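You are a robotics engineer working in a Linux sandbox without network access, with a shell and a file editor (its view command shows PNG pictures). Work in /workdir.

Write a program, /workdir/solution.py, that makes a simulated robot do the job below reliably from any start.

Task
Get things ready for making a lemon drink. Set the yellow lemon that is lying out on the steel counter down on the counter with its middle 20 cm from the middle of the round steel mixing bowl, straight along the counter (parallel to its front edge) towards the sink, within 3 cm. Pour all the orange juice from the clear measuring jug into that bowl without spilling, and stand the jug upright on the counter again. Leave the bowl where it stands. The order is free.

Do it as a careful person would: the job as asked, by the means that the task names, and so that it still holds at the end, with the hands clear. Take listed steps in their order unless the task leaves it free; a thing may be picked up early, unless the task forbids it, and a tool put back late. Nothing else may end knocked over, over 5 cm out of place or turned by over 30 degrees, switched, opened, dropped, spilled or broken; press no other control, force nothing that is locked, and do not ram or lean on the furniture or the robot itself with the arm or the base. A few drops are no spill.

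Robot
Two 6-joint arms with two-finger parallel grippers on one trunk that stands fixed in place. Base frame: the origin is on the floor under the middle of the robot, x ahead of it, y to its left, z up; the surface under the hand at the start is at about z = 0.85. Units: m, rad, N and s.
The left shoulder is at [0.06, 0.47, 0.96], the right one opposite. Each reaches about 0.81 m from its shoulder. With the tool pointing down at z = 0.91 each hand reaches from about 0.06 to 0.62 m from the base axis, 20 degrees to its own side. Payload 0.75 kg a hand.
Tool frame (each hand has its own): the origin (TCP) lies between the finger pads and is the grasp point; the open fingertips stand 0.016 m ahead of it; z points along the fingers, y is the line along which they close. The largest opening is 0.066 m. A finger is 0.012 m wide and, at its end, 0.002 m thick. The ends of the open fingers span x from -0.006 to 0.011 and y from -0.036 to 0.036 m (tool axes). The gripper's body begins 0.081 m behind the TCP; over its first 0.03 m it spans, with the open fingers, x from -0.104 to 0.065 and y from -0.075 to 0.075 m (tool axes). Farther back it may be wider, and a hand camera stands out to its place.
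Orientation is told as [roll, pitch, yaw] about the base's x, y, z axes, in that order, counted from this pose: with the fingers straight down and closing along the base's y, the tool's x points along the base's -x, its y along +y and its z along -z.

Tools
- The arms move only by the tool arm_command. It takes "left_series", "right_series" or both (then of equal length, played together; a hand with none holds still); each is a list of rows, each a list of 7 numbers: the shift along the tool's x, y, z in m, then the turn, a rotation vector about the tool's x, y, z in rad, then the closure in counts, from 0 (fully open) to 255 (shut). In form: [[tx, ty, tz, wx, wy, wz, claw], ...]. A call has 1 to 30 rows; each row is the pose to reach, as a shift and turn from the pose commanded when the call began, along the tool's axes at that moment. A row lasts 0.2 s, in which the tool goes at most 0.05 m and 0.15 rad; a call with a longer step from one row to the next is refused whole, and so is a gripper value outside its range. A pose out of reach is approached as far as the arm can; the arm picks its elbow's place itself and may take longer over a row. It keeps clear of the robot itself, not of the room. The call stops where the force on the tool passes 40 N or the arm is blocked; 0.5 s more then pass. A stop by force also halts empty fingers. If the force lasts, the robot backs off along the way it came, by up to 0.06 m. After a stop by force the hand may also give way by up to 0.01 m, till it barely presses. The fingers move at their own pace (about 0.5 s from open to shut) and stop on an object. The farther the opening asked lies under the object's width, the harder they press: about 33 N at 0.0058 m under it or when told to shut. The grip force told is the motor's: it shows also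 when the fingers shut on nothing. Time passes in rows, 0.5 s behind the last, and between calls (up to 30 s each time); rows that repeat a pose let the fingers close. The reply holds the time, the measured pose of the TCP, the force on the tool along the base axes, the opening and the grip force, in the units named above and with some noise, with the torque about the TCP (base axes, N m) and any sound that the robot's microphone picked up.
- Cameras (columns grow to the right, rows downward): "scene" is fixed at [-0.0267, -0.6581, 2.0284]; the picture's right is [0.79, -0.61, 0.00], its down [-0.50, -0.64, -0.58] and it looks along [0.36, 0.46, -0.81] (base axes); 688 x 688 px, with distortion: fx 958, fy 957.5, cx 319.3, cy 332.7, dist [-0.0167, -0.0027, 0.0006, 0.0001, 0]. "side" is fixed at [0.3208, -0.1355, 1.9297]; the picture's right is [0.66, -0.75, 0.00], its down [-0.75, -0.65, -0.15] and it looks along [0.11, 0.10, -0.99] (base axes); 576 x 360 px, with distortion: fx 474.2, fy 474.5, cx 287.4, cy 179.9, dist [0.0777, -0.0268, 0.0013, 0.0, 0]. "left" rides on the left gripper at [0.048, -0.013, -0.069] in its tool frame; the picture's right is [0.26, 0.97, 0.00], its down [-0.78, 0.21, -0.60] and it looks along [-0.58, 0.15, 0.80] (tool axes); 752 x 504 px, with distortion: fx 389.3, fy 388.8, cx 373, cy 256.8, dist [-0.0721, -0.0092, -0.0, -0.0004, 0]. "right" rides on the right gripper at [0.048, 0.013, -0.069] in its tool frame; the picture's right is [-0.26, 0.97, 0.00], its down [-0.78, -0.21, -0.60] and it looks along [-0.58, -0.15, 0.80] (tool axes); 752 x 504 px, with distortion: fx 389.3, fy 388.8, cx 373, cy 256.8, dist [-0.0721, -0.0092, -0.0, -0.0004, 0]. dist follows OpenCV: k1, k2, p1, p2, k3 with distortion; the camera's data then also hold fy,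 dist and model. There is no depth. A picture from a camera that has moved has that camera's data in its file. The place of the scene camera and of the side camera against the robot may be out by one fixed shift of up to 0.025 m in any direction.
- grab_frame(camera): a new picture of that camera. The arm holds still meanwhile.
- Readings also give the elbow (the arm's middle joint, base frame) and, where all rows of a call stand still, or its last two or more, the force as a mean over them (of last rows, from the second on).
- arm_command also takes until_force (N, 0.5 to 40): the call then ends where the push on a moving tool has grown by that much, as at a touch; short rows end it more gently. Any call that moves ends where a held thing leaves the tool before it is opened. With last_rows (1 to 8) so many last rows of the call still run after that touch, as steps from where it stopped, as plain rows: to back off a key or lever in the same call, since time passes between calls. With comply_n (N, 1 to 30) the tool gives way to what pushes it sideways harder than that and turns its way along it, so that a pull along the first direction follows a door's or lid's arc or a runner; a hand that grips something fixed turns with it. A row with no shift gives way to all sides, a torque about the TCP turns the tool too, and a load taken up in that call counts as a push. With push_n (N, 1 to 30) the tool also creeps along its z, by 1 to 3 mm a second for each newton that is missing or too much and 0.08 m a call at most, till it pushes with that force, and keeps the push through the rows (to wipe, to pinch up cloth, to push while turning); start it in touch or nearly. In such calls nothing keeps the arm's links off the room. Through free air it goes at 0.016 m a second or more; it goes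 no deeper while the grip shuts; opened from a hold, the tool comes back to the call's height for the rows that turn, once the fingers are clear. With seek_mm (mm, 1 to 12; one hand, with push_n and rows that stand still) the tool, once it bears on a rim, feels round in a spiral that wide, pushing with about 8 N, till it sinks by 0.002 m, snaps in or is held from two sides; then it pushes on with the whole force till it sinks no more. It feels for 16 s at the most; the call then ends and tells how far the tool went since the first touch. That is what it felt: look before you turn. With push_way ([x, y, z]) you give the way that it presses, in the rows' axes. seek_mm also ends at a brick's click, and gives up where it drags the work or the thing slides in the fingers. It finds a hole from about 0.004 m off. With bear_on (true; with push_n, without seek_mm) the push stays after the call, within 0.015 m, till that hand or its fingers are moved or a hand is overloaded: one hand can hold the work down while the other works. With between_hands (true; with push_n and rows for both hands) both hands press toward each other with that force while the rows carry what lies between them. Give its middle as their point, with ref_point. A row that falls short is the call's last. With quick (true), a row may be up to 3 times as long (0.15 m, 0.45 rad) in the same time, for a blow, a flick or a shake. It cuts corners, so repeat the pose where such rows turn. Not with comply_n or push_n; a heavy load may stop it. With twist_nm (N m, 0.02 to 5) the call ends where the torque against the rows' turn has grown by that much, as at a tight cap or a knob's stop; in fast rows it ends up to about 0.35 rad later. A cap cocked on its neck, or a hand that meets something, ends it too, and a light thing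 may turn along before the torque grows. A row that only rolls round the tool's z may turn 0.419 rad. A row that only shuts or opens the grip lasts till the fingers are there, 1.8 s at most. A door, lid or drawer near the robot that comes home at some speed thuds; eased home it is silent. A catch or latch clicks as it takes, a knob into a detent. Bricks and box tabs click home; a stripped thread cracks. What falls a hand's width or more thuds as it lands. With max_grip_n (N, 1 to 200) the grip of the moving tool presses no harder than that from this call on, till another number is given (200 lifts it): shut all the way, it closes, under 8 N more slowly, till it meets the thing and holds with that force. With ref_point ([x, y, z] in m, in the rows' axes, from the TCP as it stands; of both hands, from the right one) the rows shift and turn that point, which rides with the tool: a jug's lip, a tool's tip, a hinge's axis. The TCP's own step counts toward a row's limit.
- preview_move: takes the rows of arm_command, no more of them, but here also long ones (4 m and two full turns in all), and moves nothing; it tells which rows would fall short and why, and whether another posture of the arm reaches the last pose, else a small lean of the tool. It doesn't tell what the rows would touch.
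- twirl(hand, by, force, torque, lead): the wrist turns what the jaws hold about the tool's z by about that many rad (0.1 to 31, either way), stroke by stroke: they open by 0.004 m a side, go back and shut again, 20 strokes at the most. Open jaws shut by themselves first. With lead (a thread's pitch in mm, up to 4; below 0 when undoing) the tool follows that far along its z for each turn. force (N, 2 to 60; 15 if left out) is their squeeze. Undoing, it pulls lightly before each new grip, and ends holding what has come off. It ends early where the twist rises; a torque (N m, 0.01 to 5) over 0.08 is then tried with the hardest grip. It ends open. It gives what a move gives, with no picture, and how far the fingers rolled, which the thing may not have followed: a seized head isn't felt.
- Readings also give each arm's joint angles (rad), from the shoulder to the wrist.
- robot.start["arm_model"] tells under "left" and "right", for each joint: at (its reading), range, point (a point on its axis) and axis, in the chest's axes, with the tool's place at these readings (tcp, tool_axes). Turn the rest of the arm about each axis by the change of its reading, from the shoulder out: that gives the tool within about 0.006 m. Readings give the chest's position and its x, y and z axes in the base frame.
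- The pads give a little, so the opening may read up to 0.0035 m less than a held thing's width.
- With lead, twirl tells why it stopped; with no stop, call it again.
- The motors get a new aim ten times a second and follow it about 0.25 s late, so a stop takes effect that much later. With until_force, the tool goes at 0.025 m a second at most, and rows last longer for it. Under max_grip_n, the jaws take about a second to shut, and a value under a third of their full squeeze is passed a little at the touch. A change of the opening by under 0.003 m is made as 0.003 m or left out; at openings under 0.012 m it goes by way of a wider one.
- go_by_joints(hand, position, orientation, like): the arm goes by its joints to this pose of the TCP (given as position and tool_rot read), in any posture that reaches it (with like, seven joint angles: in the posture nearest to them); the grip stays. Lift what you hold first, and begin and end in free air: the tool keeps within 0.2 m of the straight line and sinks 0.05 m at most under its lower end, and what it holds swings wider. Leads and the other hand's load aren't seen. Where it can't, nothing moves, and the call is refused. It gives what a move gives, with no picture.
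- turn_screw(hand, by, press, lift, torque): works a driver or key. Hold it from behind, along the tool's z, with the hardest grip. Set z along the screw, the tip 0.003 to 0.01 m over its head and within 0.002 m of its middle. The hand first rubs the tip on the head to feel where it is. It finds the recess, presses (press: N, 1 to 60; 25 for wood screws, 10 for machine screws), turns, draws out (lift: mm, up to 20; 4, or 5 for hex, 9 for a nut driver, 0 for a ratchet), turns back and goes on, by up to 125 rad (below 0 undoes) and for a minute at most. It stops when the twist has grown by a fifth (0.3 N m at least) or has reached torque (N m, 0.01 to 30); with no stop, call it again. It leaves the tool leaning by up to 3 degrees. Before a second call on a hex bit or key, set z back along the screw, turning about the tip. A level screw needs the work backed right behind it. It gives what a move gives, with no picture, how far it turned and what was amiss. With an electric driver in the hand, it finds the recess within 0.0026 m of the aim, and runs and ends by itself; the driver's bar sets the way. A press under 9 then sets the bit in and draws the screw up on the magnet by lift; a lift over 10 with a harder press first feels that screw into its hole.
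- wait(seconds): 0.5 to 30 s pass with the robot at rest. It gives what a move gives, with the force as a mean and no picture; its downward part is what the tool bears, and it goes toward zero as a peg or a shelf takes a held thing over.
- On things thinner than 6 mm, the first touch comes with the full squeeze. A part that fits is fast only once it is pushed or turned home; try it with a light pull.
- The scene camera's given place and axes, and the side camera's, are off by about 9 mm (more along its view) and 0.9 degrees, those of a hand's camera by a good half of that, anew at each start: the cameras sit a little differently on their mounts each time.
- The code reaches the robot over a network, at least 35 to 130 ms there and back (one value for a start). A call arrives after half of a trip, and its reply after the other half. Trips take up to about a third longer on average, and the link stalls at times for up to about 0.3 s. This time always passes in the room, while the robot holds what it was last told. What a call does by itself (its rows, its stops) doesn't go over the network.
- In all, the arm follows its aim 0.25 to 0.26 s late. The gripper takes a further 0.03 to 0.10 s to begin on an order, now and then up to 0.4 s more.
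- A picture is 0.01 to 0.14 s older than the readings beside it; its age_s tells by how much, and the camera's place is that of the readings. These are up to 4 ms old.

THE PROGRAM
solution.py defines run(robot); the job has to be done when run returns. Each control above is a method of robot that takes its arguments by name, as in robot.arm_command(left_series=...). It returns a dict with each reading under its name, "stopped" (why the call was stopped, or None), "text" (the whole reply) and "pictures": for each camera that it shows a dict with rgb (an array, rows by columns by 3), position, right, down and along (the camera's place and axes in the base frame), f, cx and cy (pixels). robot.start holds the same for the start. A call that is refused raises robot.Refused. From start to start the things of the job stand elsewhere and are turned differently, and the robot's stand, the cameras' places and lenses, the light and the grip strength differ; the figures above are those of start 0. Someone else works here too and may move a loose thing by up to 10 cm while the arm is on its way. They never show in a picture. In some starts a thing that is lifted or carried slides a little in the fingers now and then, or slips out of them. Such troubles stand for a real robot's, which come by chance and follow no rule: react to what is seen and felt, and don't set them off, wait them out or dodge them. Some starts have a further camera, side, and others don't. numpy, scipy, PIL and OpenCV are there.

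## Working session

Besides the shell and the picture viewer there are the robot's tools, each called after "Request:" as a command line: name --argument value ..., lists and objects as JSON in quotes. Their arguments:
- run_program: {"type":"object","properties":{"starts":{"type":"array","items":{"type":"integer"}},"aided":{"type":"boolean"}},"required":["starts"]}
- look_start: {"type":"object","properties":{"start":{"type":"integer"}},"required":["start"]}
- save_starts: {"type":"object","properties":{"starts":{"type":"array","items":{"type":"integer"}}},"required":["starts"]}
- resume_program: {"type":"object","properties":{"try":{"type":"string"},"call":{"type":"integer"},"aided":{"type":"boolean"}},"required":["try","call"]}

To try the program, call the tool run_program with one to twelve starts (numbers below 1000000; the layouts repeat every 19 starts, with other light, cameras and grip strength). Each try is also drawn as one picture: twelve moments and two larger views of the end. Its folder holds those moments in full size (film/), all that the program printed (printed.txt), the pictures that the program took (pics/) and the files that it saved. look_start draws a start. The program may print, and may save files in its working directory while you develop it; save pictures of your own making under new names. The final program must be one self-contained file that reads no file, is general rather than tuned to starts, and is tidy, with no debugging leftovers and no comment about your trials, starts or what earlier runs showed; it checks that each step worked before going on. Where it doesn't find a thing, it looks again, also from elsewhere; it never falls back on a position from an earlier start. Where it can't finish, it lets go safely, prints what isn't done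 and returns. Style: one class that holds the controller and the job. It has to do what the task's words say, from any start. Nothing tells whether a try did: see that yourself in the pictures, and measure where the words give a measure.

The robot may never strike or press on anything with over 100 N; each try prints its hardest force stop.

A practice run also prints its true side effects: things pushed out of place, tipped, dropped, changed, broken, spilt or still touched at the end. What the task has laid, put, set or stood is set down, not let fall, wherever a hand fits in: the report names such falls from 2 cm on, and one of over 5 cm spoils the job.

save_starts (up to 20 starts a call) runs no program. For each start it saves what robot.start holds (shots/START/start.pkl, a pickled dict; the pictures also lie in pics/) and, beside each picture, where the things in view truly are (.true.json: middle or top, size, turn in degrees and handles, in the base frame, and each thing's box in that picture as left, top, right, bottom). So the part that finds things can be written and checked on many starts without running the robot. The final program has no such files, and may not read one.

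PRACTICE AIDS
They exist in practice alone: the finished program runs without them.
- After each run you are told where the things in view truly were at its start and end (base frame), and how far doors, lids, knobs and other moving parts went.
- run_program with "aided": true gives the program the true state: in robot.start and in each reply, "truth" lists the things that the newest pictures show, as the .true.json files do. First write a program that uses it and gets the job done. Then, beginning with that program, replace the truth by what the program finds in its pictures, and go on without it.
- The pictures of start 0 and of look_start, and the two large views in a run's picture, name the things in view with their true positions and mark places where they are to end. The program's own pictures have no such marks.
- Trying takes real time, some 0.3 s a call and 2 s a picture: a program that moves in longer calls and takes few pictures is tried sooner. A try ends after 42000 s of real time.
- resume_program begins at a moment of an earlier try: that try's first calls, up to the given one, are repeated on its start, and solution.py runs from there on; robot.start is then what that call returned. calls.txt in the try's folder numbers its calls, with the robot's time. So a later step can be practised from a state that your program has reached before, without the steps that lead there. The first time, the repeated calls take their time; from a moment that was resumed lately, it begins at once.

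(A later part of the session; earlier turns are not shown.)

```bash
cd /workdir && cat vision.py
```

```text
    # ------------------------------------------------------------- pictures

    def view_of(self, camera):
        return self.develop(self.robot.grab_frame(camera=camera)["pictures"][camera])

    @staticmethod
    def develop(picture):
        """A picture with its colour cast and brightness evened out, and its camera."""
        rgb = picture["rgb"].astype(np.float32)
        light = rgb.mean(2)
        mid = rgb[(light > 0.5 * np.percentile(light, 75)) & (light <= max(np.median(light), 220))] + 1
        rgb /= np.median(mid / mid.mean(1, keepdims=True), 0)
        rgb = cv2.GaussianBlur(rgb * np.float32(130.0 / np.median(mid)), (0, 0), 0.8)
        return {"rgb": rgb, "hsv": cv2.split(cv2.cvtColor(rgb, cv2.COLOR_RGB2HSV)),
                "edges": {}, "free": np.ones(light.shape, np.uint8),
                "place": np.array(picture["position"]),
                "axes": np.array([picture["right"], picture["down"], picture["along"]]),
                "focal": np.array([picture["f"], picture.get("fy", picture["f"])]),
                "middle": np.array([picture["cx"], picture["cy"]]),
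                "dist": np.array(picture.get("dist", np.zeros(5)), float)}

    def hand_view(self):
        """A picture of the hand camera with the fingers masked, and the tool's place as read."""
        view = self.view_of("right")
        left, _, right = np.linalg.svd(view["axes"].T @ self.camera_axes)
        axes = left @ right
        view["tool"] = view["place"] - axes @ self.given_mount
        if self.opening == FULL_OPENING and self.mount_rate < 0.55:
            self.find_mount(view)
        view["place"] = view["tool"] + axes @ self.mount
        closed = np.array([0.0, (FULL_OPENING - self.state["right_gripper_width"]) / 2, 0.0])
        for side in (1, -1):
            corners = self.project(view, ((FINGER - closed) * [1, side, 1]) @ axes.T + view["tool"])
            corners[[0, 3]] += 2000 * unit(corners[[0, 3]] - corners[[1, 2]])
            cv2.fillPoly(view["free"], [corners.astype(np.int32)], 0)
        view["free"] = cv2.erode(view["free"], np.ones((13, 13)))
        return view

    def find_mount(self, view):
        """Correct where the hand camera sits by where it sees the open fingertips."""
        view = dict(view, place=self.given_mount, axes=self.camera_axes, edges={})
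        moves = grid((SHIFT_X, steps(0.016, 0.001)), (SHIFT_Y, steps(0.014, 0.001)), (SHIFT_Z, steps(0.02, 0.002)))
        pose, _ = self.sweep(view, self.finger_shape, (np.zeros(3), np.eye(3)), moves)
        pose, rate = self.fit(view, self.finger_shape, pose, [0.001, 0.001, 0.0015, 0.004, 0.004, 0.008],
                              blurs=(2.0, 1.2, 0.8))
        if rate > self.mount_rate:
            self.mount, self.mount_rate = self.given_mount - pose[0], rate

    @staticmethod
    def project(view, points):
        """Pixels of points; those far outside the view land far outside the picture."""
        seen = (points - view["place"]) @ view["axes"].T
        depth = np.maximum(seen[..., 2], 1e-3)
        x, y = seen[..., 0] / depth, seen[..., 1] / depth
        k1, k2, p1, p2, k3 = view["dist"]
        r2 = np.minimum(x * x + y * y, 2.0)
        gain = 1 + r2 * (k1 + r2 * (k2 + r2 * k3)) + 2 * (p1 * y + p2 * x).clip(-0.01, 0.01)
        return np.stack([x * gain + p2 * r2, y * gain + p1 * r2], -1) * view["focal"] + view["middle"]

    @staticmethod
    def at_height(view, pixel, height):
        bent = ((np.asarray(pixel) - view["middle"]) / view["focal"]).reshape(1, 1, 2)
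        x, y = cv2.undistortPoints(bent, np.eye(3), view["dist"]).ravel()
        way = np.array([x, y, 1.0]) @ view["axes"]
        return view["place"] + way * (height - view["place"][2]) / min(way[2], -1e-3)

    @staticmethod
    def sample(field, pixels):
        flat = pixels.reshape(-1, pixels.shape[-2], 2).astype(np.float32)
        values = cv2.remap(field, flat, None, cv2.INTER_LINEAR, borderMode=cv2.BORDER_CONSTANT)
        return values.reshape(pixels.shape[:-1] + field.shape[2:])

    @staticmethod
    def edges(view, kind, blur):
        """Edge directions as doubled angles, so that faint outlines count as strong ones do."""
        fields = view["edges"]
        if kind not in fields:
            red, green, blue = cv2.split(view["rgb"])
            colour = (red + green) / 2 - blue
            layers = [colour] if kind == "colour" else [(red + green + blue) / 3, 0.5 * colour]
            slopes = [(cv2.Sobel(layer, cv2.CV_32F, 1, 0), cv2.Sobel(layer, cv2.CV_32F, 0, 1))
                      for layer in layers]
            xx, yy, xy = (sum(s[i] * s[j] for s in slopes) for i, j in ((0, 0), (1, 1), (0, 1)))
            floor = 4 * np.median(xx + yy) + (90.0 if kind == "colour" else 12.0) ** 2
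            scale = cv2.dilate(xx + yy, np.ones((3, 3))) + floor
            fields[kind] = np.dstack([yy - xx, -2 * xy]) * (view["free"] / scale)[..., None]
        if (kind, blur) not in fields:
            fields[kind, blur] = cv2.GaussianBlur(fields[kind], (0, 0), blur)
        return fields[kind, blur]

    @staticmethod
    def orange(view):
        hue, saturation, _ = view["hsv"]
        return (np.clip((saturation - 0.1) / 0.25, 0, 1) * ((hue > 12) & (hue < 40))).astype(np.float32)

    @staticmethod
    def yellow(view, darkest):
        hue, saturation, value = view["hsv"]
        return ((hue > 40) & (hue < 66) & (saturation > 0.55) & (value > darkest)).astype(np.uint8)

    # --------------------------------------------------------------- shapes
    # A shape gives its outline, in short pieces, as seen from a point of its own frame.

    @staticmethod
    def finger_shape(_eye):
        finger = np.vstack([line(a, b, count) for a, b, count in zip(FINGER, FINGER[1:], (12, 8, 12))])
        return np.vstack([finger, finger * [1, -1, 1]])

    @staticmethod
    def bowl_shape(_eye):
        angles = np.linspace(0, 2 * np.pi, 61)
        return np.vstack([pieces(ring(BOWL_RADIUS, BOWL_HEIGHT - 0.002, angles)),
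                          pieces(ring(BOWL_RADIUS - 0.006, BOWL_HEIGHT - 0.001, angles))])

    @staticmethod
    def lemon_shape(eye):
        size = np.array([LEMON_HALF_LENGTH, LEMON_RADIUS, LEMON_RADIUS])
        eye = eye / size
        across = unit(np.cross(eye, [1.0, 0.01, 0.0]))
        along = unit(np.cross(eye, across))
        angles = np.linspace(0, 2 * np.pi, 73)[:, None]
        circle = np.sqrt(max(1 - 1 / (eye @ eye), 0)) * (np.cos(angles) * across + np.sin(angles) * along)
        return pieces((eye / (eye @ eye) + circle) * size)

    @staticmethod
    def wall_radius(height):
        return JUG_FOOT_RADIUS + (JUG_RIM_RADIUS - JUG_FOOT_RADIUS) * height / JUG_HEIGHT

    @staticmethod
    def rim_shape(_eye, spout=0.0):
        angles = np.linspace(-np.pi, np.pi, 73)
        bulge = spout * np.sin(np.clip(1 - (np.pi - np.abs(angles)) / 0.51, 0, 1) * np.pi / 2) ** 2
        return pieces(ring(JUG_RIM_RADIUS - 0.0005 - bulge * (JUG_LIP[0] + JUG_RIM_RADIUS), JUG_HEIGHT, angles))

    def wall_shape(self, eye):
        """The two flanks of the jug and the near edge of its foot."""
        half = np.arccos(min(self.wall_radius(eye[2]) / np.hypot(eye[0], eye[1]), 0.999))
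        angles = heading(eye) + np.linspace(-half, half, 21)
        foot = ring(JUG_FOOT_RADIUS, 0.0, angles)
        top = ring(self.wall_radius(0.12), 0.12, angles)
        return np.vstack([pieces(foot), line(foot[0], top[0], 16), line(foot[-1], top[-1], 16)])

    @staticmethod
    def handle_shape(eye):
        x, z = HANDLE_X - HANDLE_BEND, HANDLE_TOP - HANDLE_BEND
        bend = np.linspace(0, np.pi / 2, 7)[1:-1]
        spine = np.vstack([
            np.linspace([JUG_RIM_RADIUS + 0.002, 0, HANDLE_TOP], [x, 0, HANDLE_TOP], 5),
            np.stack([x + HANDLE_BEND * np.sin(bend), 0 * bend, z + HANDLE_BEND * np.cos(bend)], 1),
            np.linspace([HANDLE_X, 0, z], [HANDLE_X - 0.001, 0, HANDLE_END], 20)])
        way = unit(np.gradient(spine, axis=0))
        out = unit(np.cross(way, eye - spine))
        wide = np.array([0.0, HANDLE_HALF_WIDTH, 0.0])
        thick = np.cross(way, [0.0, HANDLE_HALF_THICKNESS, 0.0])
        a, b = (out @ wide)[:, None], (out * thick).sum(1, keepdims=True)
        flank = (a * wide + b * thick) / np.hypot(a, b)
        angles = np.linspace(0, np.pi, 6)[:, None]
        tip = spine[-1] + np.cos(angles) * flank[-1] + np.sin(angles) * 0.006 * way[-1]
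        return np.vstack([pieces(spine + flank), pieces(spine - flank), pieces(tip)])

    def juice_shape(self, _eye, level):
        return pieces(ring(self.wall_radius(level) - 0.002, level, np.linspace(0, 2 * np.pi, 41)))

    def body_shape(self, eye):
        return np.vstack([self.rim_shape(eye), self.wall_shape(eye)])

    def jug_shape(self, eye):
        return np.vstack([self.rim_shape(eye, 1.0), self.wall_shape(eye), self.handle_shape(eye)])

    def filled_jug_shape(self, eye):
        juice = [self.juice_shape(eye, self.level)] if self.level > 0 else []
        return np.vstack([self.jug_shape(eye)] + juice)

    # ------------------------------------------------------- fitting shapes

    @staticmethod
    def outline(view, shape, pose):
        place, axes = pose
        return shape(axes.T @ (view["place"] - place)) @ axes.T + place

    def support(self, view, outline, kind, blur):
        """How well each piece of an outline lies on an edge of its own direction."""
        ends = self.project(view, outline)
        way = unit(ends[..., 1, :] - ends[..., 0, :])
        edge = self.sample(self.edges(view, kind, blur), ends.mean(-2))
        return edge[..., 0] * (way[..., 0] ** 2 - way[..., 1] ** 2) \
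            + edge[..., 1] * 2 * way[..., 0] * way[..., 1]

    def match(self, view, shape, pose, kind="all", blur=0.8):
        """The mean support of as much of a shape as is in sight."""
        outline = self.outline(view, shape, pose)
        in_sight = self.sample(view["free"], self.project(view, outline.mean(1))).sum()
        return float(self.support(view, outline, kind, blur).sum() / max(in_sight, len(outline) / 4))

    def rates(self, view, outline, pivot, moves, kind, blur):
        """The mean support of an outline after each move (a shift, and a turn about the pivot)."""
        rates = []
        for part in np.array_split(moves, 1 + len(moves) // 500):
            moved = (outline - pivot).reshape(-1, 3) @ turn(part[:, 3:]).transpose(0, 2, 1)
            moved = (moved + pivot + part[:, None, :3]).reshape(len(part), -1, 2, 3)
            rates.append(self.support(view, moved, kind, blur).mean(1))
        return np.concatenate(rates)

    def sweep(self, view, shape, pose, moves, kind="all", blur=2.0):
        """The best of the given moves of a shape, and the rates of them all."""
        rates = self.rates(view, self.outline(view, shape, pose), pose[0], moves, kind, blur)
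        best = moves[rates.argmax()]
        return (pose[0] + best[:3], turn(best[3:]) @ pose[1]), rates

    @staticmethod
    def peaks(places, rates, count, gap):
        """The best-rated places that lie a gap apart, each with its rate."""
        for _ in range(count):
            best = places[rates.argmax()]
            yield best, rates.max()
            rates = np.where(np.linalg.norm(places - best, axis=1) < gap, -1.0, rates)

    def fit(self, view, shape, pose, spread, kind="all", blurs=(3.0, 2.0, 1.2, 0.8)):
        """Draw a shape onto the picture's edges by ever narrower random search.

        spread tells how far each shift and turn may be off. Returns the pose and its rate.
        """
        place, axes = pose
        spread = np.asarray(spread, float)
        random = np.random.default_rng(0)
        mean, cover = np.zeros(6), np.eye(6)
        for blur in blurs:
            move = mean * spread
            eye = (turn(move[3:]) @ axes).T @ (view["place"] - place - move[:3])
            outline = shape(eye) @ axes.T + place
            pivot = outline.mean((0, 1))
            for _ in range(5):
                tries = np.vstack([mean, random.multivariate_normal(mean, cover, 400)])
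                rates = self.rates(view, outline, pivot, tries * spread, kind, blur)
                best = tries[np.argsort(0.003 / blur * (tries ** 2).sum(1) - rates)[:40]]
                cover = 0.3 * cover + 0.7 * (best - mean).T @ (best - mean) / len(best)
                mean = best.mean(0)
            cover = 2.0 * cover + 1e-4 * np.eye(6)
        move = mean * spread
        return turned((place + move[:3], axes), pivot + move[:3], turn(move[3:])), float(rates[0])

    def track(self, view, shape, pose, reach, spin):
        """The pose of a shape that lies within reach, and about spin in angle, of the one expected."""
        step = reach / 8
        moves = grid(*((way, steps(reach, step)) for way in (SHIFT_X, SHIFT_Y, SHIFT_Z)))
        rates = self.sweep(view, shape, pose, moves, blur=3.0)[1] - 0.02 * (moves ** 2).sum(1) / reach ** 2
        fits = [self.fit(view, shape, (pose[0] + shift, pose[1]), [step] * 3 + [spin] * 3)
                for shift, _ in self.peaks(moves[:, :3], rates, 3, 2.5 * step)]
        pose = max(fits, key=lambda fit: fit[1])[0]
        return pose, self.match(view, shape, pose)

    @staticmethod
    def levelled(view, pose):
        """The pose of a thing that is known to stand upright, and by what the hand's tilt is misread."""
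        twist = Rotation.align_vectors([UP], [pose[1][:, 2]])[0].as_matrix()
        return turned(pose, view["tool"], twist), twist

    # ------------------------------------------------- things in one picture

    @staticmethod
    def area_grid(step):
        (x0, x1), (y0, y1) = WORK_AREA
        return grid((SHIFT_X, np.arange(x0, x1, step)), (SHIFT_Y, np.arange(y0, y1, step)))

    def bowl_in(self, view):
        """The likeliest middle of the bowl's foot, and its rate."""
        pose, _ = self.sweep(view, self.bowl_shape, (COUNTER_Z * UP, np.eye(3)), self.area_grid(0.006))
        pose, rate = self.fit(view, self.bowl_shape, pose, [0.004, 0.004, 0, 0, 0, 0], blurs=(1.2, 0.8))
        return pose[0], rate

    def lemon_spot_in(self, view):
        """The place on the counter of the yellow patch that is nearest to the lemon in size, or None."""
        mask = cv2.morphologyEx(self.yellow(view, 110), cv2.MORPH_OPEN, np.ones((3, 3)))
        _, _, stats, middles = cv2.connectedComponentsWithStats(mask)
        spots = []
        for area, middle in zip(stats[1:, cv2.CC_STAT_AREA], middles[1:]):
            place = self.at_height(view, middle, COUNTER_Z + LEMON_RADIUS)
            scale = view["focal"][0] / np.linalg.norm(place - view["place"])
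            share = area / (np.pi * LEMON_RADIUS * LEMON_HALF_LENGTH * scale ** 2)
            if inside(place, WORK_AREA) and 0.25 < share < 2.5:
                spots.append((abs(np.log(share)), place))
        return cheapest(spots)[1]

    def lemon_in(self, view):
        """The pose of the lemon on the counter as seen from afar, or None."""
        place = self.lemon_spot_in(view)
        if place is None:
            return None
        moves = grid((SHIFT_X, steps(0.024, 0.003)), (SHIFT_Y, steps(0.024, 0.003)))
        tries = [self.sweep(view, self.lemon_shape, (place, about_z(yaw)), moves, "colour")
                 for yaw in np.arange(0, np.pi, np.pi / 12)]
        pose = max(tries, key=lambda item: item[1].max())[0]
        pose, rate = self.fit(view, self.lemon_shape, pose, [0.003, 0.003, 0, 0, 0, 0.15], "colour", (1.2, 0.8))
        return pose if rate > 0.25 else None

    def lemon_near(self, view, reach):
        """The pose of the lemon close before the hand, where it may lie with either end up; or None."""
        place, axes = self.lemon
        moves = grid(*((way, steps(reach, reach / 8)) for way in (SHIFT_X, SHIFT_Y, SHIFT_Z)))
        fits = []
        for pitch in (-0.23, 0.0, 0.23):
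            pose, _ = self.sweep(view, self.lemon_shape, (place, axes @ about_y(pitch)), moves, "colour", 3.0)
            fits.append(self.fit(view, self.lemon_shape, pose, [0.003] * 3 + [0.1, 0.1, 0.2]))
        pose = max(fits, key=lambda fit: fit[1])[0]
        within = self.project(view, (self.outline(view, self.lemon_shape, pose)[:, 0] + pose[0]) / 2)
        if self.match(view, self.lemon_shape, pose) < 0.15 or self.sample(self.yellow(view, 50), within).mean() < 0.6:
            return None
        return pose[0], about_z(heading(pose[1][:, 0]))

    def jug_spots_in(self, view):
        """Likely places of the filled jug, each after its rate: where orange lies inside its outline."""
        places = self.area_grid(0.008)[:, :3] + COUNTER_Z * UP
        disc = np.vstack([ring(r, 0.025, np.arange(0, 6.28, 0.006 / r)) for r in (0.015, 0.03, 0.042)])
        shares = self.sample(self.orange(view), self.project(view, places[:, None] + disc)).mean(1)
        moves = grid((SHIFT_X, steps(0.039, 0.003)), (SHIFT_Y, steps(0.039, 0.003)))
        spots = []
        for place, share in self.peaks(places, shares, 3, 0.1):
            pose, rates = self.sweep(view, self.body_shape, (place, np.eye(3)), moves, blur=1.2)
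            spots.append((rates.max() + 0.1 * share, pose[0]))
        return spots

    def jug_in(self, view, near):
        """The jug's pose in a picture from above, by its rim, then its wall, then its handle; or None."""
        moves = grid((SHIFT_X, steps(0.14, 0.004)), (SHIFT_Y, steps(0.14, 0.004)), (SHIFT_Z, steps(0.016, 0.008)))
        _, rates = self.sweep(view, self.rim_shape, (near, np.eye(3)), moves, blur=3.0)
        leans = grid((TURN_X + JUG_HEIGHT * SHIFT_Y, steps(0.12, 0.015)),
                     (TURN_Y - JUG_HEIGHT * SHIFT_X, steps(0.12, 0.015)))
        fits = []
        for shift, _ in self.peaks(moves[:, :3], rates, 3, 0.02):
            pose, _ = self.sweep(view, self.body_shape, (near + shift, np.eye(3)), leans, blur=3.0)
            fits.append(self.fit(view, self.body_shape, pose, [0.004, 0.004, 0.005, 0.04, 0.04, 0]))
        place, axes = max(fits, key=lambda fit: fit[1])[0]
        pose = max(((place, axes @ about_z(yaw)) for yaw in np.arange(0, 2 * np.pi, 0.04)),
                   key=lambda pose: self.match(view, self.jug_shape, pose, blur=2.0))
        pose, rate = self.fit(view, self.jug_shape, pose, [0.002] * 3 + [0.02, 0.02, 0.04], blurs=(2.0, 1.2, 0.8))
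        return pose if rate > 0.28 else None

    def juice_share(self, view, pose):
        """How much of the jug's floor looks orange."""
        floor = np.vstack([ring(r, 0.004, np.arange(0, 6.28, 0.003 / r)) for r in np.arange(0.005, 0.046, 0.005)])
        return float(self.sample(self.orange(view), self.project(view, floor @ pose[1].T + pose[0])).mean())

    def level_in(self, view, pose):
        """The height of the juice in the jug; 0 if it is empty."""
        if self.juice_share(view, pose) < 0.25:
            return 0.0
        return max(np.arange(0.004, 0.12, 0.0005), key=lambda level: self.match(
            view, lambda eye: self.juice_shape(eye, level), pose, "colour", 1.2))
```

```bash
cd /workdir && cat plan.py
```

```text
    # ------------------------------------------------------------- planning

    def viewpoint(self, target, bearing, dip, distance):
        """The pose in reach that comes nearest to showing a point above the fingers in the way asked for."""
        sight = unit(np.array([-0.02, -0.29, 1.0])) @ self.camera_axes
        options = []
        for aside, lean, nearer in itertools.product((0, 0.3, -0.3, 0.6, -0.6, 1.0, -1.0, 1.6, -1.6),
                                                     (0, 0.15, 0.3, 0.45, 0.6, 0.8), (0, 0.04, -0.04, -0.1)):
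            axes = self.pointing(bearing + aside, dip - lean)
            pose = (target - axes @ (self.mount + (distance - nearer) * sight), axes)
            cost = (aside / 0.6) ** 2 + (lean / 0.3) ** 2 + (nearer / 0.05) ** 2 + 0.5 * self.strain([pose])
            options.append((cost, pose))
        return next((pose for _, pose in ranked(options) if self.clearance([pose], body=WHOLE_HAND) > 0.04), None)

    def jug_hold(self, point, side, dip):
        """The jug's pose in the tool's frame when a point of it is pinched from within and without."""
        axes = self.pointing(heading(point) + side * np.pi / 2, dip).T
        return -axes @ point - GRIP_DEPTH * UP, axes

    @staticmethod
    def jug_approach(grip):
        return [drawn_back(grip, back) for back in np.linspace(JUG_STANDOFF, 0, 4)] + [raised(grip, 0.04)]

    def grip_cost(self, jug, hold):
        """The cost of the hand's way to or from the jug where it stands."""
        return self.cost(self.jug_approach(tool_for(jug, hold)), "jug")

    def tipping(self, side, swing, skew, short):
        """Poses of the jug for each row of the pour: briskly to near the first drop, then slowly.

        It is tipped across the arm's line (swing), a little askew of its spout
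        (skew) and short of the bowl's middle, all of which save reach.
        """
        outward = unit((self.bowl - self.shoulder) * FLAT)
        way = heading(outward) + side * swing
        ready = np.arctan((JUG_HEIGHT - self.level) / 0.075) - 0.22
        poses = []
        for tilt in np.r_[np.arange(0, ready, 0.045), np.arange(ready, np.radians(FULL_TILT), 0.0175)]:
            axes = turn(tilt * towards(way + np.pi / 2)) @ about_z(way + np.pi - side * skew)
            foot = JUG_HEIGHT * np.cos(tilt) + (JUG_LIP[0] + JUG_FOOT_RADIUS) * np.sin(tilt)
            lip = (self.bowl - 0.02 * towards(way) + (BOWL_HEIGHT + POUR_GAP + max(foot, 0.0)) * UP
                   - short * outward + max(1 - tilt / ready, 0.0) * (0.025 * UP - 0.14 * outward))
            poses.append((lip - axes @ JUG_LIP, axes))
        return poses

    def plan_tipping(self, side, hold):
        """The cost and the tool's poses of the easiest pour with this hold."""
        styles = itertools.product((1.57, 1.4), (0.0, 0.2, 0.35, 0.45), np.arange(0, 0.075, 0.01))
        best = (np.inf, None)
        for cost, style in ranked(((skew / 0.35) ** 2 + (short / 0.03) ** 2 + 1.57 - swing, (swing, skew, short))
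                                  for swing, skew, short in styles):
            if cost < best[0]:
                poses = [tool_for(jug, hold) for jug in self.tipping(side, *style)]
                best = cheapest([best, (cost + 4 * self.cost(poses[::3], "jug"), poses)])
        return best

    def plan_carry(self, start, end, hold):
        """The cost and the poses of the jug's swing from above where it stands to a pose in the air."""
        body = JUG_POINTS @ hold[1].T + hold[0]
        options = []
        for lift in (0.23, 0.17, 0.12, 0.085):
            swing = self.swung(raised(start, lift), end)
            cost = (self.strain(self.between(start, swing[0])) + self.cost(swing, "jug")
                    + tightness(self.clearance(swing, "jug", body=body)))
            options.append((cost + 2 * abs(lift - 0.17), swing))
        return cheapest(options)

    def plan_pour(self):
        """The cost, and the side and hold, of the best grip on the handle that can carry the jug and pour."""
        holds = [(side, dip, self.jug_hold(HANDLE_GRIP, side, dip))
                 for side in (1, -1) for dip in np.radians([20, 25, 32, 40])]
        best = (np.inf, None)
        for cost, side, hold in ranked((self.grip_cost(self.jug, hold) + ((dip - 0.44) / 0.25) ** 2, side, hold)
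                                       for side, dip, hold in holds):
            tipping, poses = self.plan_tipping(side, hold) if cost < best[0] else (np.inf, None)
            if poses:
                carry = self.plan_carry(tool_for(self.jug, hold), poses[0], hold)[0]
                best = cheapest([best, (cost + tipping + carry, (side, hold))])
        return best

    def stands(self, turns):
        """Free poses for the jug on the counter with the given turns, each after its cost."""
        place, axes = self.jug
        (x0, x1), (y0, y1) = STANDING_ROOM
        spots = [place] + [np.array([x, y, place[2]]) for x in (x0, x1) for y in np.arange(y0, y1, 0.04)]
        poses = [(20 * apart(spot, place) + 5 * abs(yaw), (spot, about_z(yaw) @ axes)) for spot in spots for yaw in turns]
        return ranked((cost + tightness(self.clearance([pose], "jug", -1.0, JUG_POINTS)), pose) for cost, pose in poses)

    def with_jug_at(self, pose, plan):
        """What a plan would cost if the jug stood elsewhere."""
        jug, self.jug = self.jug, pose
        cost = plan()[0]
        self.jug = jug
        return cost

    def plan_stand(self, hold):
        """Where to stand the jug after the pour: where it was, unless that is in the lemon's way."""
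        best = (np.inf, None)
        for cost, pose in self.stands((0.0, 0.5, -0.5)):
            if cost < best[0]:
                cost += self.grip_cost(pose, hold) + self.plan_carry(tool_for(pose, hold), self.aim, hold)[0]
            if cost < best[0]:
                hindrance = 0.0 if self.lemon is None else min(self.with_jug_at(pose, self.plan_lemon), 20.0)
                best = cheapest([best, (cost + max(hindrance - 2.0, 0.0), pose)])
        return best[1] or self.jug

    def plan_turn(self, plan):
        """A hold on the rim from above, and a pose to turn the jug to with it so that a plan gets easy."""
        holds = [self.jug_hold(ring(JUG_RIM_RADIUS - 0.002, JUG_HEIGHT - 0.008, angle), side, dip)
                 for angle in np.radians([70, 100, 130, -70, -100, -130]) for side in (1, -1) for dip in (1.57, 1.3)]
        holds = ranked((self.grip_cost(self.jug, hold), hold) for hold in holds)[:8]
        best = (np.inf, None)
        for cost, pose in self.stands((0.4, -0.4, 0.8, -0.8, 1.2, -1.2))[:60]:
            way = [(place, self.jug[1]) for place in np.linspace(self.jug[0], pose[0], 8)]
            if cost > best[0] or self.clearance(way, "jug", -1.0, JUG_POINTS) < 0.01:
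                continue
            handling, hold = cheapest(
                (taking + self.grip_cost(pose, hold) + self.cost(self.low_swing(
                    tool_for(self.jug, hold), tool_for(pose, hold)), "jug"), hold) for taking, hold in holds)
            if cost + handling < best[0]:
                best = cheapest([best, (cost + handling + self.with_jug_at(pose, plan), (hold, pose))])
        return best[1]

    def low_swing(self, start, end):
        return self.swung(raised(start, 0.02), raised(end, 0.02))

    def lemon_goal(self):
        return (self.bowl + LEMON_GAP * TO_SINK) * FLAT + (COUNTER_Z + LEMON_RADIUS) * UP

    @staticmethod
    def lemon_approach(grip):
        """The poses from which the hand looks at the lemon on its way in."""
        place, axes = grip
        return [(place + axes @ offset, axes) for offset in ([0.02, 0, -0.12], [0, 0, -0.06], [0, 0, -0.03])]

    def lemon_grips(self, place, bearings):
        """The ways to hold the lemon at a place on the counter as (cost, dip, pose), the best first."""
        options = []
        for (bearing, fault), dip in itertools.product(bearings, np.radians(np.arange(45, 116, 10))):
            grip = drawn_back((place, self.pointing(bearing, dip)), 0.002)
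            path = self.lemon_approach(grip) + [grip, raised(grip, LEMON_LIFT)]
            options.append((fault + self.cost(path, "lemon", 0.0) + ((dip - 1.15) / 0.6) ** 2, dip, grip))
        return ranked(options)

    def plan_lemon_carry(self, take, lay):
        """The cost and the poses of the lowest free swing for the held lemon."""
        options = []
        for lift in (LEMON_LIFT, 0.19):
            swing = self.swung(raised(take, lift), raised(lay, lift))
            gap = self.clearance(swing, "lemon", -1.0, np.zeros((1, 3))) - LEMON_RADIUS
            cost = self.cost(self.between(take, swing[0]) + swing + self.between(swing[-1], lay), "lemon", 0.0)
            options.append((cost + tightness(gap) + 30 * (lift - LEMON_LIFT), swing))
        return cheapest(options)

    def plan_laying(self, takes):
        """The cost and the best pair of poses for taking the lemon, of those given, and laying it."""
        lays = self.lemon_grips(self.lemon_goal(), [(bearing, 0.0) for bearing in np.arange(0, 6.28, 0.26)])
        pairs = ranked((take[0] + lay[0] + ((take[1] - lay[1]) / 0.25) ** 2, take[2], lay[2])
                       for take in takes for lay in lays if abs(take[1] - lay[1]) < 0.6)
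        best = (np.inf, None)
        for cost, take, lay in pairs[:100]:
            if cost < best[0]:
                best = cheapest([best, (cost + self.plan_lemon_carry(take, lay)[0], (take, lay))])
        return best

    def plan_lemon(self):
        """The same for all grips across the lemon's waist."""
        place, axes = self.lemon
        along = [(heading(axes[:, 0]) + end + aside, (aside / 0.25) ** 2)
                 for end in (0, np.pi) for aside in (0, 0.2, -0.2, 0.35, -0.35)]
        return self.plan_laying(self.lemon_grips(place, along))
```

```bash
cd /workdir && cat job.py; cat trk.py; cat dev.py; cat build.sh
```

```text
    # ------------------------------------------------------- finding things

    def glance(self, pictures=None):
        """Update the bowl and the lemon from the fixed cameras; returns their views."""
        views = {name: self.develop(pictures[name]) if pictures else self.view_of(name) for name in self.shifts}
        self.seen_bowl, self.seen_lemon = {}, {}
        for name, view in views.items():
            # The farther from where the bowl was measured, the more clearly it has to show.
            place, rate = self.bowl_in(view)
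            if rate > 0.18 + (apart(place + self.shifts[name], self.bowl) if self.bowl_checked else 0.0):
                self.seen_bowl[name] = place
            pose = self.lemon_in(view)
            if pose:
                self.seen_lemon[name] = pose
        if self.seen_bowl:
            self.bowl = self.agreed(self.seen_bowl)
        if self.seen_lemon:
            place = self.agreed({name: pose[0] for name, pose in self.seen_lemon.items()})
            self.lemon = place, list(self.seen_lemon.values())[-1][1]
        return views

    def agreed(self, places):
        return np.mean([place + self.shifts[name] for name, place in places.items()], axis=0)

    def look_at(self, target, bearing, dip, distance):
        pose = self.viewpoint(target, bearing, dip, distance)
        if pose is None:
            return None
        self.travel(pose)
        return self.hand_view()

    def scan(self):
        """Views of the hand camera along the counter; the arm's moves also uncover the fixed cameras'."""
        for y in (-0.3, -0.1, 0.1, -0.45, 0.25):
            spot = np.array([0.43, y, COUNTER_Z])
            view = self.look_at(spot + 0.1 * UP, 0.6 * heading(spot - self.shoulder), 1.3, 0.38)
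            if view:
                yield spot, view

    def bowl_guesses(self):
        if self.bowl is not None:
            yield self.bowl
        for _, view in self.scan():
            self.glance()
            place, rate = self.bowl_in(view)
            if self.seen_bowl or rate > 0.15:
                yield self.bowl if self.seen_bowl else place

    def find_bowl(self):
        """Measure the bowl with the hand camera, and bring the fixed cameras into line with that."""
        for near in self.bowl_guesses():
            view = self.look_at(near + BOWL_HEIGHT * UP, heading(near - self.shoulder), 1.1, 0.38)
            pose, rate = self.track(view, self.bowl_shape, (near, np.eye(3)), 0.06, 0.06) if view else (None, 0)
            if rate > 0.3:
                self.bowl = self.levelled(view, pose)[0][0] * FLAT + COUNTER_Z * UP
                for name, place in self.seen_bowl.items():
                    if apart(self.bowl, place) < 0.08:
                        self.shifts[name] = self.bowl - place
                self.bowl_checked = True
                return
        raise RuntimeError("the bowl was not found")

    def jug_guesses(self):
        if self.jug is not None:
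            yield self.jug[0]
        spots = [(-rate, place + self.shifts[name])
                 for name, view in self.glance().items() for rate, place in self.jug_spots_in(view)]
        for _, place in ranked(spots)[:3]:
            yield place
        for spot, view in self.scan():
            pose = self.jug_in(view, spot)
            if pose:
                yield self.levelled(view, pose)[0][0]

    def find_jug(self):
        """Measure the upright jug and its juice from above."""
        for near in self.jug_guesses():
            for bearing in (0.2, 0.6):
                view = self.look_at(near + 0.11 * UP, bearing, 1.4, 0.3)
                pose = view and self.jug_in(view, near)
                if not pose:
                    break
                self.jug, self.level = self.levelled(view, pose)[0], self.level_in(view, pose)
                if apart(self.jug[0], near) < 0.05:
                    return
                near = self.jug[0]
        raise RuntimeError("the jug was not found standing upright")

    def park(self, aside=0.0):
        self.travel(self.parking(aside))

    def find_lemon(self):
        """Find the lemon, and measure how far it is from its goal."""
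        for aside in (0.0, -0.15, 0.15):
            self.park(aside)
            self.glance()
            misses = [pose[0] - self.seen_bowl[name] - LEMON_GAP * TO_SINK
                      for name, pose in self.seen_lemon.items() if name in self.seen_bowl]
            if misses:
                self.lemon_miss = apart(np.mean(misses, axis=0), 0)
                return
        for _, view in self.scan():
            pose = self.lemon_in(view)
            if pose:
                self.lemon, self.lemon_miss = pose, apart(pose[0], self.lemon_goal())
                return
        raise RuntimeError("the lemon was not found")

    # -------------------------------------------------------------- the jug

    def follow_jug(self, view, twist, reach, spin):
        """The jug's pose in a view close by, where the hand's tilt is misread by twist."""
        expected = turned(self.jug, view["tool"], twist.T)
        pose, rate = self.track(view, self.filled_jug_shape, expected, reach, spin)
        if rate < 0.17:
            raise RuntimeError("the jug is no longer where it was seen")
        return pose

    def take_jug(self, hold, widths):
        """Steer the fingers round the jug's handle or rim by the hand camera, and shut them.

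        Returns by what the hand's tilt is misread there.
        """
        place, axes = self.jug
        bearing = heading(tool_for(self.jug, hold)[1][:, 1]) - np.pi / 2
        view = self.look_at(place + axes @ [0.035, 0.0, 0.085], bearing, 0.95, 0.27)
        if view is None:
            raise RuntimeError("the jug can't be looked at from the side")
        self.jug, twist = self.levelled(view, self.follow_jug(view, np.eye(3), 0.036, 0.05))
        grip = self.jug_grip(self.jug, hold, twist)
        if self.strain(self.jug_approach(grip)) == np.inf:
            self.jug_awkward = True
            raise RuntimeError("the jug stands awkwardly for the wrist")
        self.release = JUG_OPENING
        self.set_opening(JUG_OPENING)
        self.travel(drawn_back(grip, JUG_STANDOFF))
        for back in (JUG_STANDOFF, 0.045, 0.02):
            self.slide(drawn_back(grip, back), 0.003)
            view = self.hand_view()
            seen = turned(self.follow_jug(view, twist, 0.018, 0.02), view["tool"], twist)
            shift = tool_for(seen, hold)[0] - grip[0]
            self.jug, grip = (self.jug[0] + shift, self.jug[1]), (grip[0] + shift, grip[1])
        self.slide(grip)
        self.shut_on("jug", widths, 200)
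        return twist

    @staticmethod
    def jug_grip(jug, hold, twist):
        """The tool's pose as it will be read when it holds the jug in a pose."""
        place, axes = tool_for(jug, hold)
        return place, twist.T @ axes

    def tip(self, poses):
        """Tip the jug along the poses, let it drain, and right it again whatever happens."""
        try:
            self.follow(poses, 8)
            self.state = self.robot.wait(seconds=4)
        finally:
            if self.taken_at:
                self.follow([raised(pose, 0.02) for pose in poses[:self.nearest(poses) + 1:3][::-1]], 6)

    def stand_jug(self, hold, twist):
        """Bring the jug back from the air and stand it on the counter."""
        self.glance()
        stand = self.plan_stand(hold)
        grip = self.jug_grip(stand, hold, twist)
        way = self.plan_carry(grip, self.pose(), hold)[1] or self.swung(raised(grip, 0.12), self.pose())
        self.follow(way[::-1])
        self.set_down(grip)
        self.jug = stand

    def turn_jug(self, plan):
        """Take the jug by its rim and stand it so that a plan can work."""
        way = self.plan_turn(plan)
        if way is None:
            raise RuntimeError("the jug stands where the arm can't work with it")
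        hold, stand = way
        grip = self.jug_grip(stand, hold, self.take_jug(hold, RIM_WIDTHS))
        self.follow(self.low_swing(self.taken_at, grip))
        self.set_down(grip)
        self.jug, self.jug_awkward = stand, False
        self.find_jug()

    def empty_jug(self):
        plan = self.plan_pour()[1]
        if plan is None:
            raise RuntimeError("no grip on the handle reaches the bowl")
        side, hold = plan
        twist = self.take_jug(hold, HANDLE_WIDTHS)
        poses = self.plan_tipping(side, hold)[1]
        way = poses and self.plan_carry(self.taken_at, poses[0], hold)[1]
        if not way:
            self.jug_awkward = True
            raise RuntimeError("there is no free way from the jug to the bowl")
        self.follow(way)
        self.glance()
        poses = self.plan_tipping(side, hold)[1]
        if poses is None:
            raise RuntimeError("the bowl is out of reach")
        self.tip(poses)
        self.stand_jug(hold, twist)

    def pour_juice(self):
        self.find_jug()
        if self.level > 0 and (self.jug_awkward or self.plan_pour()[1] is None):
            self.turn_jug(self.plan_pour)
        if self.level > 0:
            self.empty_jug()
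            self.find_jug()
        self.poured = self.level == 0

    # ------------------------------------------------------------ the lemon

    def take_lemon(self, grip):
        """Steer the open fingers round the lemon by the hand camera, and shut them gently."""
        self.travel(self.lemon_approach(grip)[0])
        for stage, reach in enumerate((0.036, 0.02, 0.012)):
            self.slide(self.lemon_approach(grip)[stage], 0.003 if stage else 0.006)
            lemon = self.lemon_near(self.hand_view(), reach)
            if lemon is None or abs(lemon[1][:, 0] @ grip[1][:, 1]) > 0.55:
                raise RuntimeError("the lemon is no longer as it was seen")
            self.lemon = lemon
            grip = drawn_back((lemon[0], grip[1]), 0.002)
        self.slide(grip)
        self.shut_on("lemon", LEMON_WIDTHS, LEMON_SQUEEZE)

    def lay_lemon(self):
        self.find_lemon()
        if self.lemon_miss < LEMON_TOLERANCE / 2:
            return
        if self.plan_lemon()[1] is None and self.jug is not None:
            self.turn_jug(self.plan_lemon)
        plan = self.plan_lemon()[1]
        if plan is None:
            raise RuntimeError("the lemon or its goal is out of reach")
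        take, lay = plan
        self.lemon_miss = np.inf
        self.take_lemon(take)
        grip = self.pose()
        # The lemon in the hand tells how far off each fixed camera is in this part of the counter.
        for name, pose in self.seen_lemon.items():
            shift = (grip[0] + 0.002 * grip[1][:, 2] - pose[0]) * FLAT
            if apart(shift, self.shifts[name]) < 0.035:
                self.shifts[name] = shift
        if self.seen_bowl:
            self.bowl = self.agreed(self.seen_bowl)
        lay = drawn_back((self.lemon_goal(), lay[1]), 0.002)
        lay[0][2] = grip[0][2]
        way = self.plan_lemon_carry(grip, lay)[1]
        if way is None:
            raise RuntimeError("there is no free way for the lemon")
        self.follow(way)
        self.set_down(lay)
        self.lemon = self.lemon_goal(), about_z(heading(lay[1][:, 1]) - np.pi / 2)
        self.find_lemon()

    # -------------------------------------------------------------- the job

    def succeeds(self, step):
        try:
            step()
        except (RuntimeError, self.robot.Refused) as trouble:
            print(f"{step.__name__}: {trouble}")
            return False
        return True

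    def attempt(self, step):
        """Run a step, and free the hand if it fails. True if it ran to its end."""
        if self.succeeds(step):
            return True
        if self.taken_at:
            free = any(self.succeeds(self.put_back) for _ in range(3))
        else:
            free = self.opening == FULL_OPENING and self.clearance([self.aim]) > 0.08
        if not free:
            self.succeeds(self.let_go)
        return False

    def work(self):
        self.glance(self.robot.start["pictures"])
        for _ in range(ROUNDS):
            if not self.bowl_checked and not self.attempt(self.find_bowl):
                continue
            if not self.poured:
                self.attempt(self.pour_juice)
            self.attempt(self.lay_lemon)
            if self.poured and self.lemon_miss < LEMON_TOLERANCE / 2:
                break
        self.attempt(self.park)
        if not self.poured:
            print("Not done: the jug was not seen standing upright and empty.")
        if self.lemon_miss > LEMON_TOLERANCE:
            print("Not done: the lemon was not seen at its place beside the bowl.")


def run(robot):
    LemonDrink(robot).work()
from dl import *
import time
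class T(LemonDrink):
    def __init__(s): pass
    def dense(s, eye):
        o = s.filled_jug_shape(eye); m = o.mean(1)
        return np.vstack([np.stack([o[:, 0], m], 1), np.stack([m, o[:, 1]], 1)])
    def visible(s, view, shape, pose):
        """The shape without the pieces that are far out of sight."""
        near = cv2.dilate(view['free'], np.ones((41, 41)))
        px = s.project(view, s.outline(view, shape, pose).mean(1))
        size = np.array(near.shape[::-1]) - 1; cl = np.clip(px, 0, size)
        keep = (s.sample(near, cl) > 0) & (np.abs(px - cl).max(1) < 70)
        return lambda eye: shape(eye)[keep]
    def cands(s, view, shape, pose, reach, spin, count):
        n = len(shape(np.ones(3))); shape = s.visible(view, shape, pose); share = len(shape(np.ones(3))) / n
        along = unit(pose[0] + pose[1] @ s.point - view['place']); right = unit(np.cross(view['axes'][1], along)); down = np.cross(along, right)
        z = np.zeros(3)
        moves = grid((np.r_[right, z], steps(reach, .0015)), (np.r_[down, z], steps(reach, .002)), (np.r_[along, z], steps(reach, .004)))
        rates = s.sweep(view, shape, pose, moves, blur=3.0)[1] - 0.02 * (moves ** 2).sum(1) / reach ** 2
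        out = []
        for shift, _ in s.peaks(moves[:, :3], rates, count, 0.005):
            p, r = s.fit(view, shape, (pose[0] + shift, pose[1]), [0.002] * 3 + [spin] * 3)
            out.append((r * share, p))
        return out
def load_seqs():
    S = pickle.load(open('v/seqs.pkl','rb'))
    return S
def prep(v): v['rgb'] = v['rgb'].astype(np.float32); v['edges'] = {}
def drop(v): v['rgb'] = v['rgb'].astype(np.float16); v['edges'] = {}


import pickle, time
np.set_printoptions(precision=3, suppress=True, linewidth=200)
mm = lambda v: np.round(np.array(v) * 1000).astype(int).tolist()


class Spy:
    def __init__(s, robot):
        s.r = robot; s.start = robot.start; s.Refused = robot.Refused; s.truth = {}; s.note(robot.start); s.fmax = 0
    def note(s, r):
        for t in r.get('truth') or []: s.truth[t['name']] = t
        return r
    def grab_frame(s, **k):
        r = s.note(s.r.grab_frame(**k)); s.pic = r['pictures'][k['camera']]; return r
    def go_by_joints(s, **k): return s.note(s.r.go_by_joints(**k))
    def wait(s, **k): return s.note(s.r.wait(**k))
    def arm_command(s, **k):
        r = s.note(s.r.arm_command(**k)); s.fmax = max(s.fmax, np.linalg.norm(r['right_ft_force'])); open('w.txt', 'a').write(f"{r['clock']:.0f}:{r['right_gripper_width'] * 1000:.1f} ")
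        if r['stopped']: print('   STOP', r['clock'], r['stopped'], r['text'][:300].replace('\n', ' '))
        return r


class Dev(LemonDrink):
    log = []
    def t(s, name):
        t = s.robot.truth.get(name)
        return None if t is None else np.array(t['centre'])
    def tjug(s):
        j = s.robot.truth.get('printed measuring jug')
        if j is None: return None
        y = np.radians(j['yaw']); c = np.array(j['centre']) - .0133 * towards(y); c[2] -= .0725
        return c, about_z(y)
    def say(s, *a):
        with open('dev.txt', 'a') as f: print(f"[{s.state['clock']:.0f}]", *a, file=f)
    def succeeds(s, step):
        r = super().succeeds(step)
        if not r: s.say('FAILED', step.__name__)
        return r
    def hand_view(s):
        v = super().hand_view(); s.snap('view'); return v
    def snap(s, tag, cam=None):
        if cam: s.robot.grab_frame(camera=cam)
        s.log.append(dict(tag=tag, cam=cam or 'right', pic=s.robot.pic, truth=dict(s.robot.truth), read={k: v for k, v in s.state.items() if k not in ('pictures', 'truth', 'arm_model')}, aim=s.aim, jug=s.jug, lemon=s.lemon, level=s.level, mount=s.mount, bowl=s.bowl))
    def track(s, view, shape, pose, reach, spin):
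        p, r = super().track(view, shape, pose, reach, spin)
        s.log[-1]['fit'] = (shape.__name__, p); s.say('  track', shape.__name__, f'#{len(s.log)-1} rate {r:.2f} shift', mm(p[0] - pose[0]), 'rot', np.degrees(turn_of(p[1] @ pose[1].T)).round(1)); return p, r
    def jug_in(s, view, near):
        p = super().jug_in(view, near)
        if p: s.log[-1]['fit'] = ('jug_shape', p)
        s.say('  jug_in', f'#{len(s.log)-1}', p and f"match {s.match(view, s.jug_shape, p):.2f} juice {s.juice_share(view, p):.2f}"); return p
    def lemon_near(s, view, reach):
        p = super().lemon_near(view, reach)
        if p: s.log[-1]['fit'] = ('lemon_shape', p)
        s.say('  lemon_near', f'#{len(s.log)-1}', p and (mm(p[0] - s.lemon[0]), round(np.degrees(heading(p[1][:, 0]))), round(s.match(view, s.lemon_shape, p), 2))); return p
    def find_bowl(s):
        super().find_bowl(); b = s.t('steel mixing bowl')
        s.say('bowl', s.bowl, 'mount', mm(s.mount - s.given_mount), round(s.mount_rate, 2), 'shifts', {k: mm(v) for k, v in s.shifts.items()}, b is not None and ('err', mm((s.bowl - b)[:2])))
    def find_jug(s):
        super().find_jug(); j = s.tjug()
        s.say('jug', s.jug[0], round(np.degrees(heading(s.jug[1][:, 0]))), 'level', round(s.level, 4), j and ('err', mm(s.jug[0] - j[0]), round(np.degrees(heading(j[1].T @ s.jug[1][:, 0])))))
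    def find_lemon(s):
        super().find_lemon(); l, b = s.t('lemon'), s.t('steel mixing bowl')
        s.say('lemon', s.lemon[0], 'miss', {n: mm((p[0] - s.seen_bowl[n] - .2 * TO_SINK)[:2]) for n, p in s.seen_lemon.items() if n in s.seen_bowl}, l is not None and ('true miss', mm((l - b - .2 * TO_SINK)[:2]), 'tilt', s.robot.truth['lemon']['tilt']))
    def regain(s):
        s.say('REGAIN', np.degrees(s.joints()).round()); super().regain(); s.say('regained', np.degrees(s.joints()).round(), mm(s.aim[0] - s.pose()[0]))
    def take_jug(s, hold, widths):
        s.j0 = j0 = s.tjug(); r = super().take_jug(hold, widths); s.hold = hold
        if s.robot.truth: s.snap('shut', 'right')
        j = s.tjug(); s.say('took jug w', s.state['right_gripper_width'], 'q', np.degrees(s.joints()[3:]).round(), 'dip', round(np.degrees(np.arcsin(-hold[1][2, 2]))), 'twist', np.degrees(turn_of(r)).round(1), j and ('nudged', mm(j[0] - j0[0]), round(np.degrees(heading(j0[1].T @ j[1][:, 0])))))
        return r
    def set_opening(s, opening, **k):
        if opening == 0 and s.robot.truth:
            s.snap('pre', 'right'); j = s.tjug()
            if s.release != FULL_OPENING: s.say('  pre-shut jug', mm(j[0] - s.j0[0]), round(np.degrees(heading(s.j0[1].T @ j[1][:, 0]))), 'handle in read tool', mm(s.pose()[1].T @ (j[0] + j[1] @ HANDLE_GRIP - s.pose()[0])))
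        return super().set_opening(opening, **k)
    def held(s, tag):
        if not s.robot.truth: return
        s.snap(tag, list(s.shifts)[-1]); j = s.robot.truth['printed measuring jug']; p, a = s.pose()
        ja = a @ s.hold[1]; jp = p + a @ s.hold[0]; c = jp + ja @ [.0133, 0, .0725]
        s.say('  ', tag, 'tilt', j['tilt'], 'read', round(np.degrees(np.arccos(ja[2, 2]))), 'centre true-read', mm(np.array(j['centre']) - c),  'gap', s.gap(j, ja), 'trail', mm(s.aim[0] - p), 'F', round(np.linalg.norm(s.state['right_ft_force'])), 'w', s.state['right_gripper_width'])
    def gap(s, j, ja):
        z = ja[:, 2]; t = np.radians(j['tilt']) - np.arccos(z[2]); ax = unit(np.cross(UP, z)) if z[2] < .99 else -ja[:, 1]
        ja = turn(t * ax) @ ja; o = np.array(j['centre']) - ja @ [.0133, 0, .0725]
        pts = np.vstack([ring(s.wall_radius(h), h, np.arange(0, 6.28, .1)) for h in np.linspace(0, .145, 30)] + [JUG_LIP]) @ ja.T + o
        b = s.t('steel mixing bowl'); r = np.linalg.norm((pts - b)[:, :2], axis=1)
        return mm(np.hypot(r - .129, pts[:, 2] - .975).min()), 'lipz', mm(pts[-1, 2] - .975), 'lip', mm((pts[-1] - b)[:2])
    tipping_now = False; count = 0
    def flipped(s):
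        r = super().flipped()
        if r: s.say('FLIPPED', np.degrees(s.joints()).round(), np.degrees(s.inverse(s.aim)).round())
        return r
    def play(s, poses, **k):
        r = super().play(poses, **k)
        if s.tipping_now and len(poses) > 4:
            s.count += 1
            if s.count % 3 == 0: s.held('tip')
        return r
    def tip(s, poses):
        s.held('staged')
        if s.robot.truth: s.snap('inhand', 'right')
        s.say('tip span', round(max(np.linalg.norm(s.wrist(p)) for p in poses), 3), 'bowl', s.bowl)
        s.tipping_now = True
        try: super().tip(poses)
        finally: s.tipping_now = False
        if s.robot.truth: s.snap('inhand2', 'right')
    def take_lemon(s, grip):
        l0 = s.t('lemon'); s.say('take lemon bearing', round(np.degrees(heading(grip[1][:, 1]))) - 90, 'dip', round(np.degrees(np.arctan2(-grip[1][2, 2], -grip[1][2, 0]))))
        super().take_lemon(grip)
        if s.robot.truth: s.snap('shut', 'right')
        s.say('took lemon w', s.state['right_gripper_width'], s.state['right_grasp_force'], l0 is not None and ('nudged', mm(s.t('lemon') - l0), 'tcp-lemon', mm(s.pose()[0] - s.t('lemon'))))
    def let_go(s):
        if s.robot.truth and s.opening == 0:
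            s.snap('down', 'right'); n = 'lemon' if s.release == FULL_OPENING else 'printed measuring jug'; t = s.robot.truth[n]
            s.say('  down', n, t['centre'], 'tilt', t['tilt'], 'foot', t['foot_top_z'][0], 'trail', mm(s.aim[0] - s.pose()[0]))
        super().let_go()
        if s.robot.truth:
            s.snap('free', 'right'); s.say('  free', [(s.robot.truth[n]['centre'], s.robot.truth[n]['yaw'], s.robot.truth[n]['tilt']) for n in ('lemon', 'printed measuring jug')])
    def turn_jug(s, plan):
        s.say('TURN JUG for', plan.__name__); super().turn_jug(plan)
    def plan_stand(s, hold):
        p = super().plan_stand(hold); s.say('stand shift', mm(p[0] - s.jug[0]), round(np.degrees(heading(s.jug[1].T @ p[1][:, 0])))); return p


def run(robot):
    d = Dev(Spy(robot)); t = time.process_time()
    try: d.work()
    finally:
        d.say('END fmax', round(d.robot.fmax), 'cpu', round(time.process_time() - t))
        pickle.dump((d.log, dict(robot.start)), open('log.pkl', 'wb'))
#!/bin/sh
cd /workdir && cat head.py arm.py vision.py plan.py job.py $@ > solution.py && python3 -m py_compile solution.py
```

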